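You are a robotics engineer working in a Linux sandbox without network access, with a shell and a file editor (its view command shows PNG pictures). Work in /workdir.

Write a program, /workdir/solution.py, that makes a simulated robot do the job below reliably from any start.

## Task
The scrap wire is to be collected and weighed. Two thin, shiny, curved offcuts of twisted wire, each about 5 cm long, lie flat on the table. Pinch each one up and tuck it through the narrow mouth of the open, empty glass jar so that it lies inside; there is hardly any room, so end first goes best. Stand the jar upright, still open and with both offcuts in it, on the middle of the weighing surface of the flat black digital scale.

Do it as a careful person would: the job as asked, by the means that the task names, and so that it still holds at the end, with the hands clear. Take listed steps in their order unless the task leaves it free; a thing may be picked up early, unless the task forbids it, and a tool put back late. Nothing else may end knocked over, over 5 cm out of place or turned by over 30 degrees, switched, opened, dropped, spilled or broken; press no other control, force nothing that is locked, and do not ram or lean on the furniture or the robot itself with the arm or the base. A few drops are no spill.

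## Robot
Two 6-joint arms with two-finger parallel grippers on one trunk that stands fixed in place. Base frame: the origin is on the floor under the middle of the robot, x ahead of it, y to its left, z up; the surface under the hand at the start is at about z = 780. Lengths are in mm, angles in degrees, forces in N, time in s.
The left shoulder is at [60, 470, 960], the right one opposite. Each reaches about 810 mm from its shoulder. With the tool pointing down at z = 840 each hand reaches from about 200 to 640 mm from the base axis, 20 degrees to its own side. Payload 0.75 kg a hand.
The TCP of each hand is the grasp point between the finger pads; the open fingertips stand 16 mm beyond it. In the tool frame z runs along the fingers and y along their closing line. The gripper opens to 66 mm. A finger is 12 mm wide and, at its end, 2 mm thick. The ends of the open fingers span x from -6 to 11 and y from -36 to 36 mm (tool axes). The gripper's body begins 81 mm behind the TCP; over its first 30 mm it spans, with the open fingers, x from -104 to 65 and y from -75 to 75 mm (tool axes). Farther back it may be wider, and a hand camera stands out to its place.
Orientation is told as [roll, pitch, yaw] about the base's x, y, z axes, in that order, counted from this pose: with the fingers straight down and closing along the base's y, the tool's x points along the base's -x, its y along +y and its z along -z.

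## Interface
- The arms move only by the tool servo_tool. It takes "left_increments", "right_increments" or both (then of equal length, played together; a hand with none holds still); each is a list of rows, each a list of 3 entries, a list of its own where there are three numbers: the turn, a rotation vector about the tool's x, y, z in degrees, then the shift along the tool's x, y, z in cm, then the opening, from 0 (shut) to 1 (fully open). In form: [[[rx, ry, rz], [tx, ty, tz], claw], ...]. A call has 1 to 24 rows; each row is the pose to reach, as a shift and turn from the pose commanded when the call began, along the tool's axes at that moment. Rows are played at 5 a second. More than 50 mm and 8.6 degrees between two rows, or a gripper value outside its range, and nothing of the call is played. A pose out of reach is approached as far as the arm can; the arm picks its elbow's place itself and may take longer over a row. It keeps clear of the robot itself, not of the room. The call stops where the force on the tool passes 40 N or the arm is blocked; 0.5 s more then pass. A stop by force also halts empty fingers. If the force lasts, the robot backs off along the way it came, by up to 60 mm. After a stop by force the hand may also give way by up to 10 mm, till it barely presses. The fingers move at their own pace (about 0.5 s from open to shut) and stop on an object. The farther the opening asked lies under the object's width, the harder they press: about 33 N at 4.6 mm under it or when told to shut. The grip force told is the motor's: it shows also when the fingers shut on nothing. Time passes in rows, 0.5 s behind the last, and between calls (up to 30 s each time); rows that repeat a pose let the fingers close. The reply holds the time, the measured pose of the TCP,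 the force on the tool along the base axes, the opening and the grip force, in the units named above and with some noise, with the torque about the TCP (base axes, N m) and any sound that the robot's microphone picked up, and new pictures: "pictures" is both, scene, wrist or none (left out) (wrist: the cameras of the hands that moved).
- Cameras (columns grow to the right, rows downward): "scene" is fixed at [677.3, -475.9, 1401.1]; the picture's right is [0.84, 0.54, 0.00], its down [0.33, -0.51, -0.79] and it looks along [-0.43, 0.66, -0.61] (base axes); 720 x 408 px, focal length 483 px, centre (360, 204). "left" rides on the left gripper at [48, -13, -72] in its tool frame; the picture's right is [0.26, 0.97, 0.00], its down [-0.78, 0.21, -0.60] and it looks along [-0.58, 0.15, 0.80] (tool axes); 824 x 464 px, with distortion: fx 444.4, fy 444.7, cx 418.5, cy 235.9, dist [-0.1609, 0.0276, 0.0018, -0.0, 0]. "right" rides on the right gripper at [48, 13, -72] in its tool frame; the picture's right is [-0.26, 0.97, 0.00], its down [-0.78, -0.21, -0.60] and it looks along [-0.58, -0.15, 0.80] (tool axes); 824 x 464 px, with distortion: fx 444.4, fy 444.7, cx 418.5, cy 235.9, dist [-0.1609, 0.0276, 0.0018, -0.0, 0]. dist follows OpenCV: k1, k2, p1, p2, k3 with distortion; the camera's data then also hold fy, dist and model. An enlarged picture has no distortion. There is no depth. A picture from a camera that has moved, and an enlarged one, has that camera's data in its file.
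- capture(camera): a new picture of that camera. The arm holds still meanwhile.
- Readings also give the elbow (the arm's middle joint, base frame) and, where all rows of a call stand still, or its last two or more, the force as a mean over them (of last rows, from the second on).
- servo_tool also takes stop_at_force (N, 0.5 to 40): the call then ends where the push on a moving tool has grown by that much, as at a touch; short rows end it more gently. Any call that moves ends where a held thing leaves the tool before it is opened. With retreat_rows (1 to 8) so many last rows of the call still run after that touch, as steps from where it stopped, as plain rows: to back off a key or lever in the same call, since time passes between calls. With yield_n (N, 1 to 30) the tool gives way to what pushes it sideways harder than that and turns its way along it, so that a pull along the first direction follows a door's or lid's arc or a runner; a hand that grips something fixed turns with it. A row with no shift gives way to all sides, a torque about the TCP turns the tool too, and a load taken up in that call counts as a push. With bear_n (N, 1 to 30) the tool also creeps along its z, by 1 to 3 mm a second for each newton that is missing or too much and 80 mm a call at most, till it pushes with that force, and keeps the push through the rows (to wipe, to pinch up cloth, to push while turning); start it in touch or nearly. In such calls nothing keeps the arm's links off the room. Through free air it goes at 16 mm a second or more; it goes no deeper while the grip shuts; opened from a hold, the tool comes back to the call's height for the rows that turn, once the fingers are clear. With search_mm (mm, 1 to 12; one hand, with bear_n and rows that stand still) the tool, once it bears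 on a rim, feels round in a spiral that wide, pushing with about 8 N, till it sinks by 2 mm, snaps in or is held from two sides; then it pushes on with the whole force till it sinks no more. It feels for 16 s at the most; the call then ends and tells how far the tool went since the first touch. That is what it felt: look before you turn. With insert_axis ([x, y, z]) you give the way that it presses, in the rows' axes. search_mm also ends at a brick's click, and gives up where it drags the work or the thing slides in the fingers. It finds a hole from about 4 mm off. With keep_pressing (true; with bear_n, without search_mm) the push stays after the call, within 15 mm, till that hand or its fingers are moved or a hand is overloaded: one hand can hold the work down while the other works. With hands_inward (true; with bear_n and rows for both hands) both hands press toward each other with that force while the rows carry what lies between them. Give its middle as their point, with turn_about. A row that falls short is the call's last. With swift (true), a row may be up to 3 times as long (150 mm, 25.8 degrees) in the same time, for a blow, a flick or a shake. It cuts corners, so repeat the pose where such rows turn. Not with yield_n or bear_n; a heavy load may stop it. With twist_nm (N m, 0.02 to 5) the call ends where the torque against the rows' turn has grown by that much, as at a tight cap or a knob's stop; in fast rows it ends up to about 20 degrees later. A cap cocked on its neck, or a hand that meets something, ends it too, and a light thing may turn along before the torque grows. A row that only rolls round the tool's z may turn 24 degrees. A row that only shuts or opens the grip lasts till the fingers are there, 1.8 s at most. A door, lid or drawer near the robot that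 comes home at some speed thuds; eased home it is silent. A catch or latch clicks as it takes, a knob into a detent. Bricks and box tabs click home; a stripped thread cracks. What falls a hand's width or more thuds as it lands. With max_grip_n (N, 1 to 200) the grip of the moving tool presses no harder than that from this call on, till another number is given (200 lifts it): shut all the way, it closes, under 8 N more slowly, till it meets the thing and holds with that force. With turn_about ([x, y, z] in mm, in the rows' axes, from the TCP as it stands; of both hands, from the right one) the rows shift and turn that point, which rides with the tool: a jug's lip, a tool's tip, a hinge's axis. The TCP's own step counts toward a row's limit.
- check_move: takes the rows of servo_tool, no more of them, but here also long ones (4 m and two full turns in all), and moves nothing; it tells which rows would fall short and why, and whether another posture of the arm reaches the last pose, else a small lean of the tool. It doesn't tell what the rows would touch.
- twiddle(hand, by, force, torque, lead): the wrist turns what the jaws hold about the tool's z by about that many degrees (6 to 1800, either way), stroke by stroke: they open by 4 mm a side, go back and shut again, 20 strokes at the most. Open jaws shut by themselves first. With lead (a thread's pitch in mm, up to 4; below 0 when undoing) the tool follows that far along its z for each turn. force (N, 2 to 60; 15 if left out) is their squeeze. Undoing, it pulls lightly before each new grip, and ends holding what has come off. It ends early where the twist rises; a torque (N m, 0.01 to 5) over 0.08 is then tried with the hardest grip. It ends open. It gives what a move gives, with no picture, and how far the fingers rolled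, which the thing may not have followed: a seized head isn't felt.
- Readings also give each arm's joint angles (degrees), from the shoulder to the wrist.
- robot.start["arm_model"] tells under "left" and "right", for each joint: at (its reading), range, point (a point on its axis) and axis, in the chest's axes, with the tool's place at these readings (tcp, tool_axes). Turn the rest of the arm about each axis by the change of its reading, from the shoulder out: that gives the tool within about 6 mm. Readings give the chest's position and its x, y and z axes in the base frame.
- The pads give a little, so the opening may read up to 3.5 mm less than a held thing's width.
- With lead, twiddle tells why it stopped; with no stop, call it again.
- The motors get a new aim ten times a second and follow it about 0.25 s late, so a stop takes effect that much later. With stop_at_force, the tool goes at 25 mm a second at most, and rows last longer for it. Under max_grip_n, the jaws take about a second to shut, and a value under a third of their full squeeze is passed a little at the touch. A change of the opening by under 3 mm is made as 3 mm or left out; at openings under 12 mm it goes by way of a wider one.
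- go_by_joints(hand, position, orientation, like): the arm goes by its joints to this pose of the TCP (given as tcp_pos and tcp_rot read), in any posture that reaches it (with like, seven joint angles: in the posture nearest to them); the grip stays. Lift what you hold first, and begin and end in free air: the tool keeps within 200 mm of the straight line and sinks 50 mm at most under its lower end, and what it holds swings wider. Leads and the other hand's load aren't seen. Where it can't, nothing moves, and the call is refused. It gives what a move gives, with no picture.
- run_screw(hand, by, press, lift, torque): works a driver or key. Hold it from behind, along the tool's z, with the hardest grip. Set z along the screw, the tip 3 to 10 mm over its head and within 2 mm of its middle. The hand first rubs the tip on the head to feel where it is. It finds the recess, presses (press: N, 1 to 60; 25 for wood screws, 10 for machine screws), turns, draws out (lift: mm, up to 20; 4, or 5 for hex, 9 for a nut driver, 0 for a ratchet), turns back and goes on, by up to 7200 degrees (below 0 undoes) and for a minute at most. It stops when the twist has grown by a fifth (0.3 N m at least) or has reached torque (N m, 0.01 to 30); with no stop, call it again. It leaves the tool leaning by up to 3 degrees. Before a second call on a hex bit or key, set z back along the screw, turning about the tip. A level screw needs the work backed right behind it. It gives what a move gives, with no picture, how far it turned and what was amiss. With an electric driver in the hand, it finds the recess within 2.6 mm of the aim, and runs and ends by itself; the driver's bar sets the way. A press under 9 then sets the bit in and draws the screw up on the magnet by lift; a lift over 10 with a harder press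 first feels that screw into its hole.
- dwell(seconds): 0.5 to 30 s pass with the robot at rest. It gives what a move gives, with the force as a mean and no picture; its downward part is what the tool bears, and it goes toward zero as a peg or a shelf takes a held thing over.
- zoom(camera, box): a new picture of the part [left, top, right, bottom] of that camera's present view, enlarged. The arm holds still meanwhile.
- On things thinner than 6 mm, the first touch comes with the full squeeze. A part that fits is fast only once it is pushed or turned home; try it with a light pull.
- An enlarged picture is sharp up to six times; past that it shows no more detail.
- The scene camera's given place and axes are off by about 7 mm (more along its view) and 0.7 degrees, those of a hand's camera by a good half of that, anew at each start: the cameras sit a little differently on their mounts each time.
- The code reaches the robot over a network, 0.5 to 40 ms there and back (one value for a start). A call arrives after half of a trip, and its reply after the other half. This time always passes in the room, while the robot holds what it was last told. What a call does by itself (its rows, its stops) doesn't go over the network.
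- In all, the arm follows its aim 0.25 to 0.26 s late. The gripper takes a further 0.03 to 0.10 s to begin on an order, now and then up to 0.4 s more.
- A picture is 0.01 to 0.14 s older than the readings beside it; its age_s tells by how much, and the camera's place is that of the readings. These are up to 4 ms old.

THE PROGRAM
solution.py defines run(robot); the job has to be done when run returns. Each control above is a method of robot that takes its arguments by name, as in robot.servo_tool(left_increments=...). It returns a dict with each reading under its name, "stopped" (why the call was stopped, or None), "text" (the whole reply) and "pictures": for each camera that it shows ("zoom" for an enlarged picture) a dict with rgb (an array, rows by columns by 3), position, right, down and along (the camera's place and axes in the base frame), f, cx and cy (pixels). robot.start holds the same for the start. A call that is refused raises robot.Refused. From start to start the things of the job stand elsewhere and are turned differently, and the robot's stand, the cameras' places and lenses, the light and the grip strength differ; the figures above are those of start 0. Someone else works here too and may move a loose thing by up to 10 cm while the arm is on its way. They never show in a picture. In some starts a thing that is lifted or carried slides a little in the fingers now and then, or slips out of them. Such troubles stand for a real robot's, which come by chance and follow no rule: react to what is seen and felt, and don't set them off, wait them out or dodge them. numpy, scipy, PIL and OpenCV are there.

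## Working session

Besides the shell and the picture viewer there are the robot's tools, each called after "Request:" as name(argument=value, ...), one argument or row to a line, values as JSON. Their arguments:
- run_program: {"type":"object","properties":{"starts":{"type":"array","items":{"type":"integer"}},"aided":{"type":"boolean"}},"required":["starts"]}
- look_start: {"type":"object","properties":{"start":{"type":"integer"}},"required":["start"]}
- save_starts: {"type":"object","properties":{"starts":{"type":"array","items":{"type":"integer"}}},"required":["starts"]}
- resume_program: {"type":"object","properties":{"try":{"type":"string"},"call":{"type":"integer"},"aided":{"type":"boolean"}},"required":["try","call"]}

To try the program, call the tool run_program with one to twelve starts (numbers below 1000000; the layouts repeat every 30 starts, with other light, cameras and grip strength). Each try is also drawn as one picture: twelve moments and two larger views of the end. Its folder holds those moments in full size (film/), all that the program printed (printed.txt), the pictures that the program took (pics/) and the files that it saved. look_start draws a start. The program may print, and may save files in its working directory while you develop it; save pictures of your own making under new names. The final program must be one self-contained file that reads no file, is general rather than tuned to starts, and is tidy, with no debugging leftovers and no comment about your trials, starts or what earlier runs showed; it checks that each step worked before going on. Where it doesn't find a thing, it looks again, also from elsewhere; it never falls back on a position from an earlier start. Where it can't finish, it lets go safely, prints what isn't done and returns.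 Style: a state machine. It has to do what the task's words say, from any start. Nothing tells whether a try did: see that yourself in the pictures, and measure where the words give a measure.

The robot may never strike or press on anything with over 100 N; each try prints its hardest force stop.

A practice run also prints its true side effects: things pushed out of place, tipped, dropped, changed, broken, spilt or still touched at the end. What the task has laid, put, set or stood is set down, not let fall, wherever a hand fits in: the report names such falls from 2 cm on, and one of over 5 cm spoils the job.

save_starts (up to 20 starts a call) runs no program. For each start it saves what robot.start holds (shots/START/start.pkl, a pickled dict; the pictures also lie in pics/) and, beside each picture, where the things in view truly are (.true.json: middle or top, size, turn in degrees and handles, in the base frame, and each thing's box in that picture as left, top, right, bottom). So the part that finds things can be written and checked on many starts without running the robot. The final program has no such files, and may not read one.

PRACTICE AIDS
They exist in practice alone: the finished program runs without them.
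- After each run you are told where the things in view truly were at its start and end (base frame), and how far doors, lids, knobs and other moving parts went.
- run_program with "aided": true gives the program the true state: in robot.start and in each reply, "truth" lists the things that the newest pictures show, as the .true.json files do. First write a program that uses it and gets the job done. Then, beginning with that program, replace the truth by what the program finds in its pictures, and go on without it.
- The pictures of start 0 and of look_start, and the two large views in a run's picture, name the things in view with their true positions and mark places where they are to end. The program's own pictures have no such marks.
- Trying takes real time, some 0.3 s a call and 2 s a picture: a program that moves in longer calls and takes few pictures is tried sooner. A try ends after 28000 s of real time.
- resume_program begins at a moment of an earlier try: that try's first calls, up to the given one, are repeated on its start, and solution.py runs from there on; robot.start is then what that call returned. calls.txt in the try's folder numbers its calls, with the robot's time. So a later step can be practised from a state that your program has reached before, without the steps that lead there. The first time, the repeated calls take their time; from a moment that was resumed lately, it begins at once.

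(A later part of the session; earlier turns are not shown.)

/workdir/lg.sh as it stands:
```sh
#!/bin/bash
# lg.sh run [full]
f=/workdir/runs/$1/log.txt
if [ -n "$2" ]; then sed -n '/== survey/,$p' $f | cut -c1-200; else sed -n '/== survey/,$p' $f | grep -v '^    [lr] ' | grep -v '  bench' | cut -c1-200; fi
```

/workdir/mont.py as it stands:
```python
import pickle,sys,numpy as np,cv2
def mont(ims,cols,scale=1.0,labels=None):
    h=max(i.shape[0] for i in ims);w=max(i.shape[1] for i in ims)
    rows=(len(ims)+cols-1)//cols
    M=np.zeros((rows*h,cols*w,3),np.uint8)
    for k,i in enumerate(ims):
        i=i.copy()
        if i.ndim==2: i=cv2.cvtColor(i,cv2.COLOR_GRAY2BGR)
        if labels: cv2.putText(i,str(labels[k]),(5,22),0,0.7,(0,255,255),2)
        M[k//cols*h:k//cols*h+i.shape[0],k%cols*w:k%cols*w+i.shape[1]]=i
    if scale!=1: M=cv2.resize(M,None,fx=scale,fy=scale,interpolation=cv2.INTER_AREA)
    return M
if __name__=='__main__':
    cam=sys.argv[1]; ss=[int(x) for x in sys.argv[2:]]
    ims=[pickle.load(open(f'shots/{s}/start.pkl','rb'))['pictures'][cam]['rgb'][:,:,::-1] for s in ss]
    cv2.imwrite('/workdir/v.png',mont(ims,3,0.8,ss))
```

View /workdir/runs/028_start151/film.png

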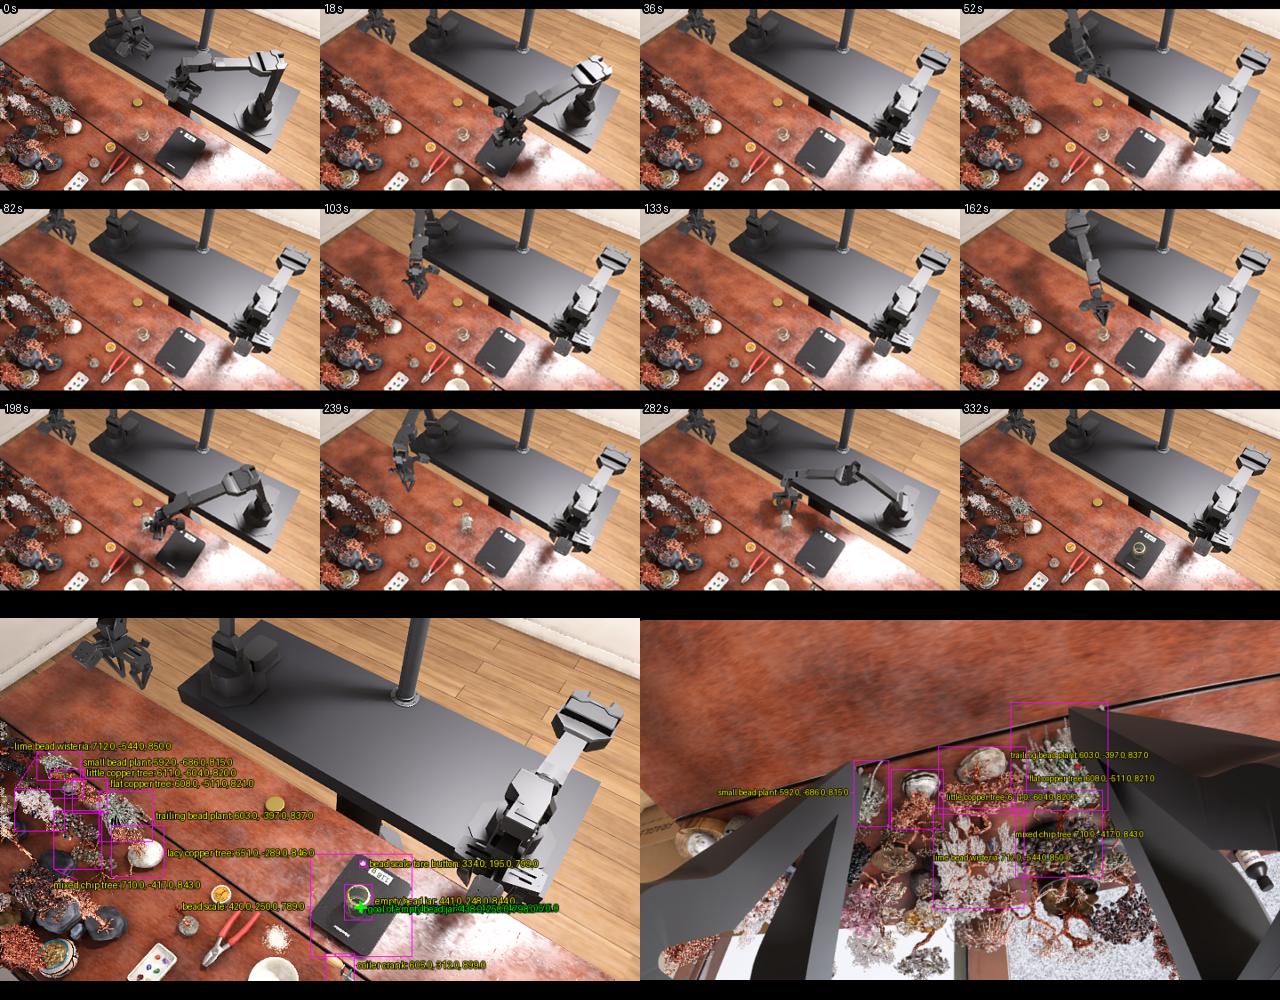

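```bash
cd /workdir && ls runs/028_start151 && ls runs/028_start151/pics | tail -8 && head -3 runs/028_start151/calls.txt | cut -c1-250; for d in runs/028_*; do echo $d $(ls $d/pics/*.png | wc -l) $(cat $d/printed.txt | cut -c1-90); done
```

```text
calls.txt
film
film.png
pics
printed.txt
solution.py
195_left.json
195_left.png
197_left.json
197_left.png
212_left.json
212_left.png
214_left.json
214_left.png
1 3.1 s servo_tool
2 3.9 s go_by_joints
3 7.4 s servo_tool
runs/028_start144 36
runs/028_start145 36
runs/028_start146 36
runs/028_start147 55
runs/028_start148 36
runs/028_start149 53 Trouble in CARRY: stopped in row 1 (left hand): the held thing left the tool; the commande
runs/028_start150 36
runs/028_start151 54 Trouble in CARRY: stopped in row 5 (left hand): the held thing left the tool; the commande
runs/028_start152 36
runs/028_start153 55
runs/028_start154 36
runs/028_start155 36
```

```bash
cd /workdir && python - <<'EOF'
import glob,cv2,numpy as np
from mont import mont
ims=[];L=[]
for d in sorted(glob.glob('runs/028_*')):
    f=sorted(glob.glob(d+'/pics/*.png'));ims.append(cv2.imread(f[-2]));L.append(d[-3:])
cv2.imwrite('v.png',mont(ims,4,0.55,L))
ims=[];L=[]
for s,idx in((147,range(19,31)),(153,range(19,31))):
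    f=sorted(glob.glob(f'runs/028_start{s}/pics/*.png'))
    for i in idx:ims.append(cv2.imread(f[i]));L.append(f'{s} '+f[i].split('/')[-1])
cv2.imwrite('v1.png',mont(ims,6,0.38,L))
EOF
```

```text
(no output)
```

View /workdir/v.png

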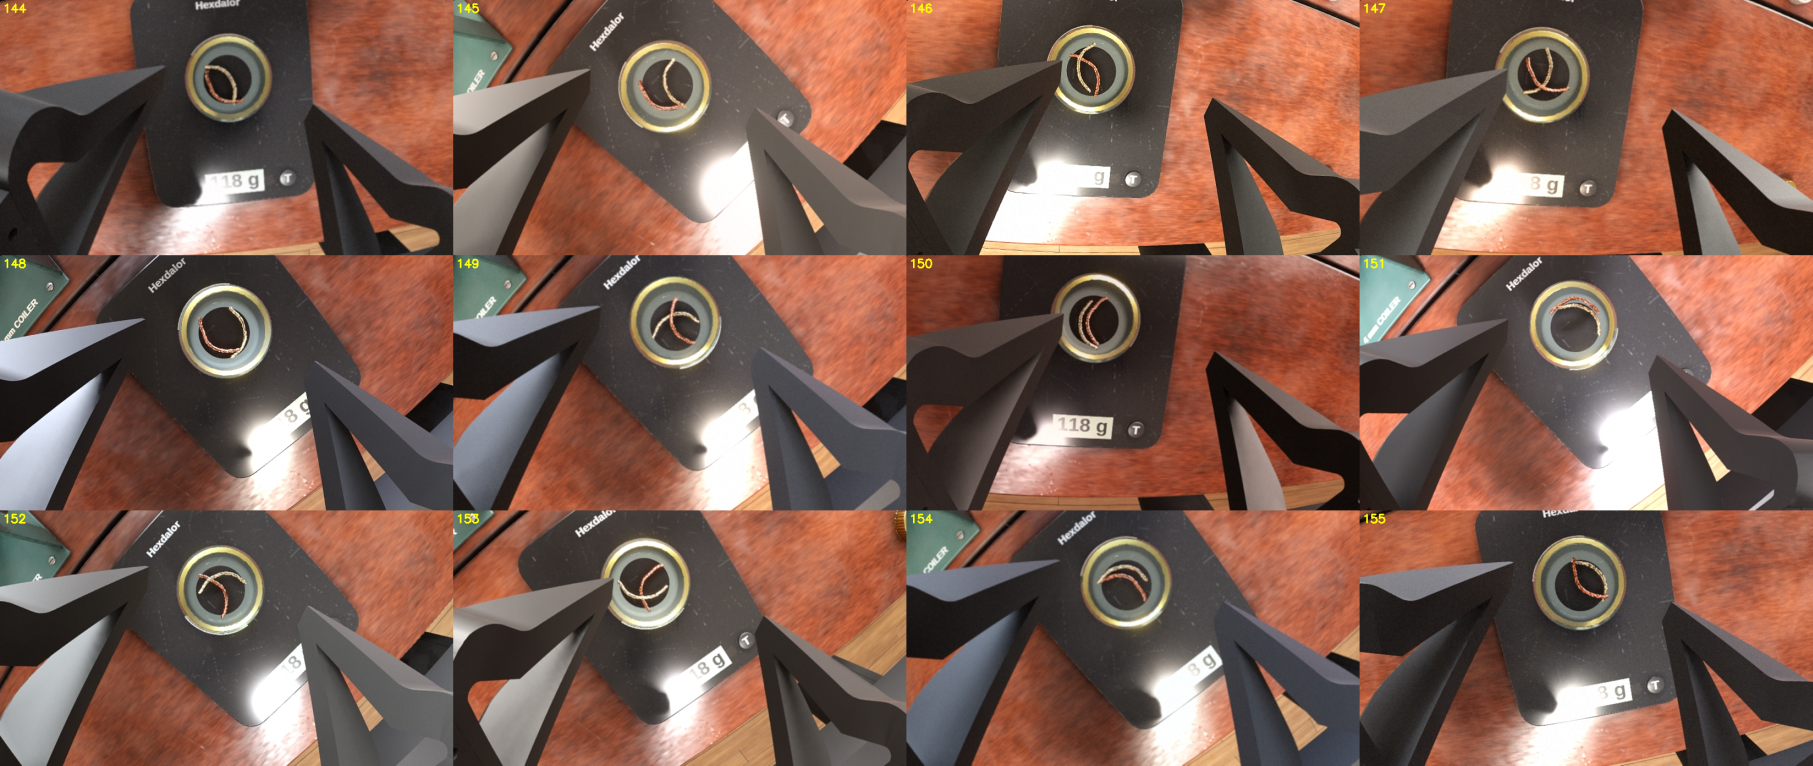

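View /workdir/v1.png

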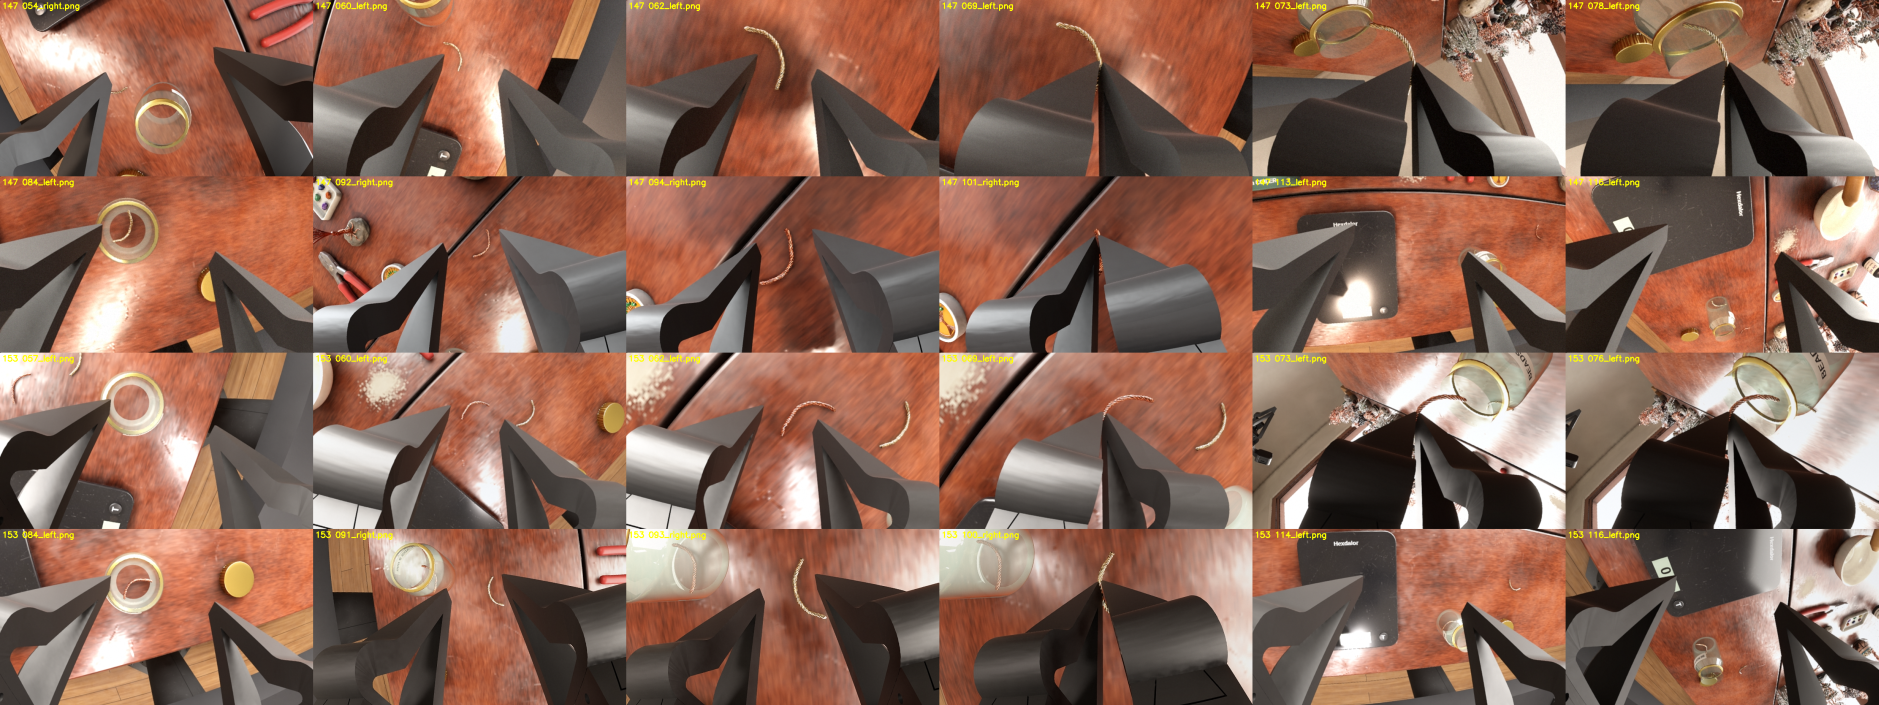

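View /workdir/runs/028_start149/film.png

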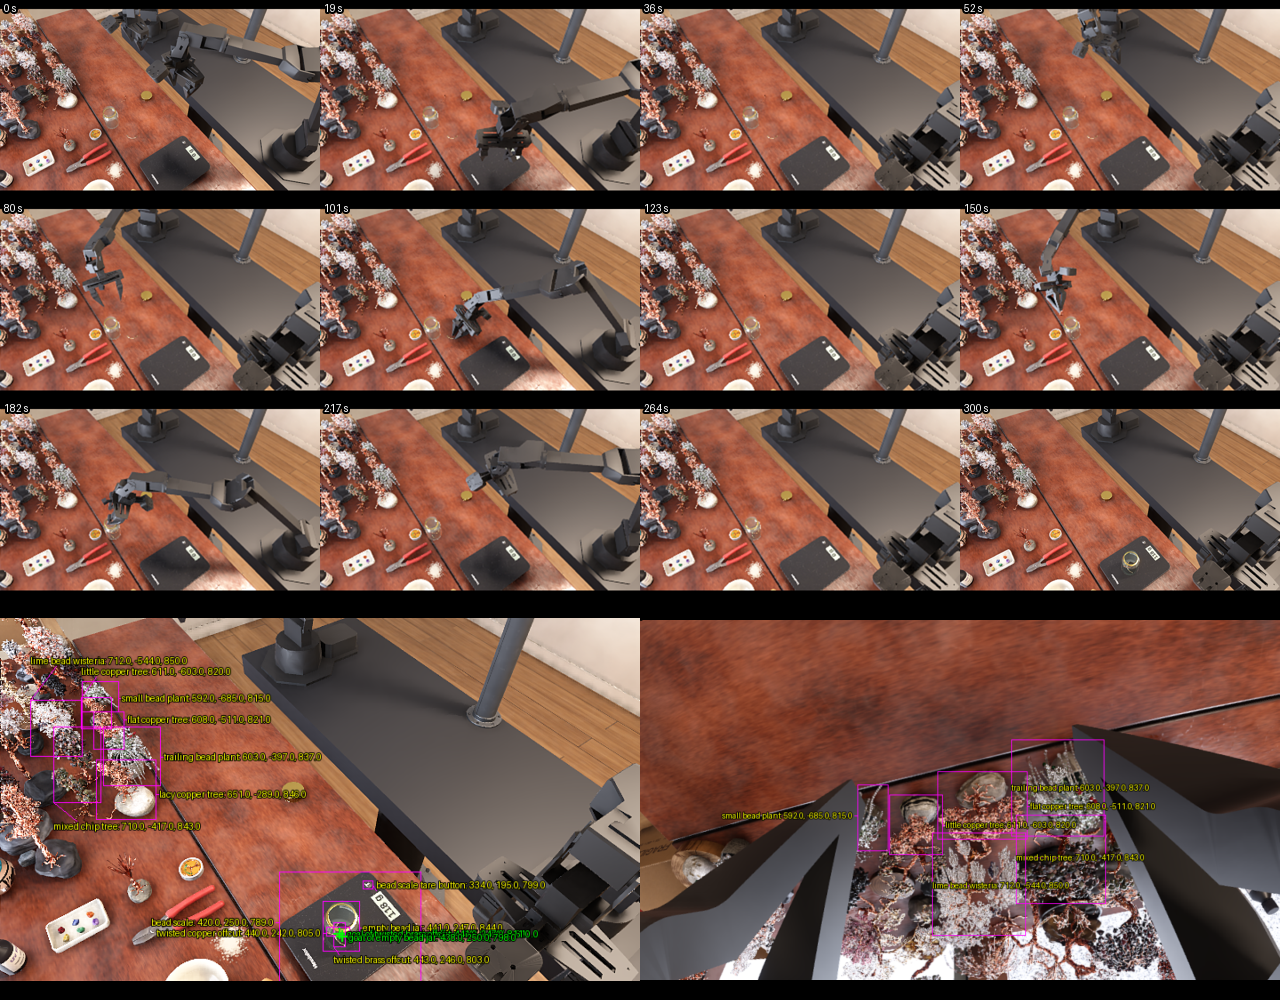

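```bash
cd /workdir && for s in 147 153; do echo $s; grep -n "capture" runs/028_start$s/calls.txt | sed -n '24,27p'; sed -n '88,104p' runs/028_start$s/calls.txt | tr '\n' ';'; echo; done; echo 141; ./lg.sh 027_start141 1 | grep -A9 "== lay_down" | cut -c1-150; md5sum solution.py
```

```text
147
72:72 140.7 s capture
74:74 142.5 s capture
80:80 148.7 s capture
90:90 171.9 s capture
88 171.0 s servo_tool;89 171.9 s servo_tool;90 171.9 s capture;91 175.1 s servo_tool;92 175.1 s capture;93 177.0 s servo_tool;94 177.1 s capture;95 179.0 s servo_tool;96 179.0 s capture;97 181.0 s servo_tool;98 181.0 s capture;99 184.2 s servo_tool;100 184.2 s capture;101 187.4 s servo_tool;102 187.4 s capture;103 191.8 s servo_tool;104 192.5 s go_by_joints;
153
71:71 138.3 s capture
73:73 140.2 s capture
79:79 146.6 s capture
90:90 172.4 s capture
88 170.4 s servo_tool;89 172.4 s servo_tool;90 172.4 s capture;91 175.6 s servo_tool;92 175.6 s capture;93 177.6 s servo_tool;94 177.6 s capture;95 179.6 s servo_tool;96 179.6 s capture;97 181.6 s servo_tool;98 181.6 s capture;99 184.9 s servo_tool;100 184.9 s capture;101 188.1 s servo_tool;102 188.2 s capture;103 192.5 s servo_tool;104 193.3 s go_by_joints;
141
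== lay_down inside 1
    r 54 tcp [483.  -66.5 814.1] q [ 52.3  49.3  64.9 -31.2  58.7 -94.4] lead [ 0.2 -0.6 -0.1 -0.2  0.2 -0.1] gap 1.6 F [5. 4. 6.] t 163.6
    r 6 tcp [483.4 -66.7 795.4] q [ 52.4  51.1  65.3 -32.6  56.8 -92.6] lead [ 0.1 -0.2 -0.2 -0.   0.1 -0.3] gap 1.6 F [5. 6. 7.] t 165.4
    r 1 tcp [483.4 -66.7 795.4] q [ 52.3  51.1  65.4 -32.6  56.7 -92.8] lead [-0.2 -1.2 -0.4  0.   0.1  0.2] gap 1.6 F [-1.  0.  1.] t 166.1
    r 4 tcp [483.5 -66.8 795.5] q [ 52.3  51.1  65.3 -32.3  56.8 -92.8] lead [-0.1 -1.3 -0.2 -0.3 -0.   0.2] gap 11.6 F [-6. -9. -0.] t 167.7
    r 3 tcp [480.6 -71.3 805.8] q [ 52.2  50.   65.2 -31.3  59.4 -94.5] lead [ 0.2 -3.  -0.9 -0.1  0.2 -0.3] gap 11.6 F [-1. -3. -8.] t 168.8
== survey inside 1
    r 30 tcp [ 381.9 -471.2 1097.2] q [  0.2 -10.6  94.9  -0.2  90.2   0.4] lead [-0.6 -1.4  0.   0.4  0.  -0.4] gap 11.6 F [15.  2.  6.] t 175.9
    l 25 tcp [ 504.6  175.9 1020.9] q [  31.7   21.2   70.3    4.8   69.2 -158.7] lead [ 0.1  0.  -1.   0.3 -0.2 -0.2] gap 66.0 F [-15.  10.  -6.] t 1
  look 26 left survey
f12021832e181e3e39d79a26f7b0c9ff  solution.py
```

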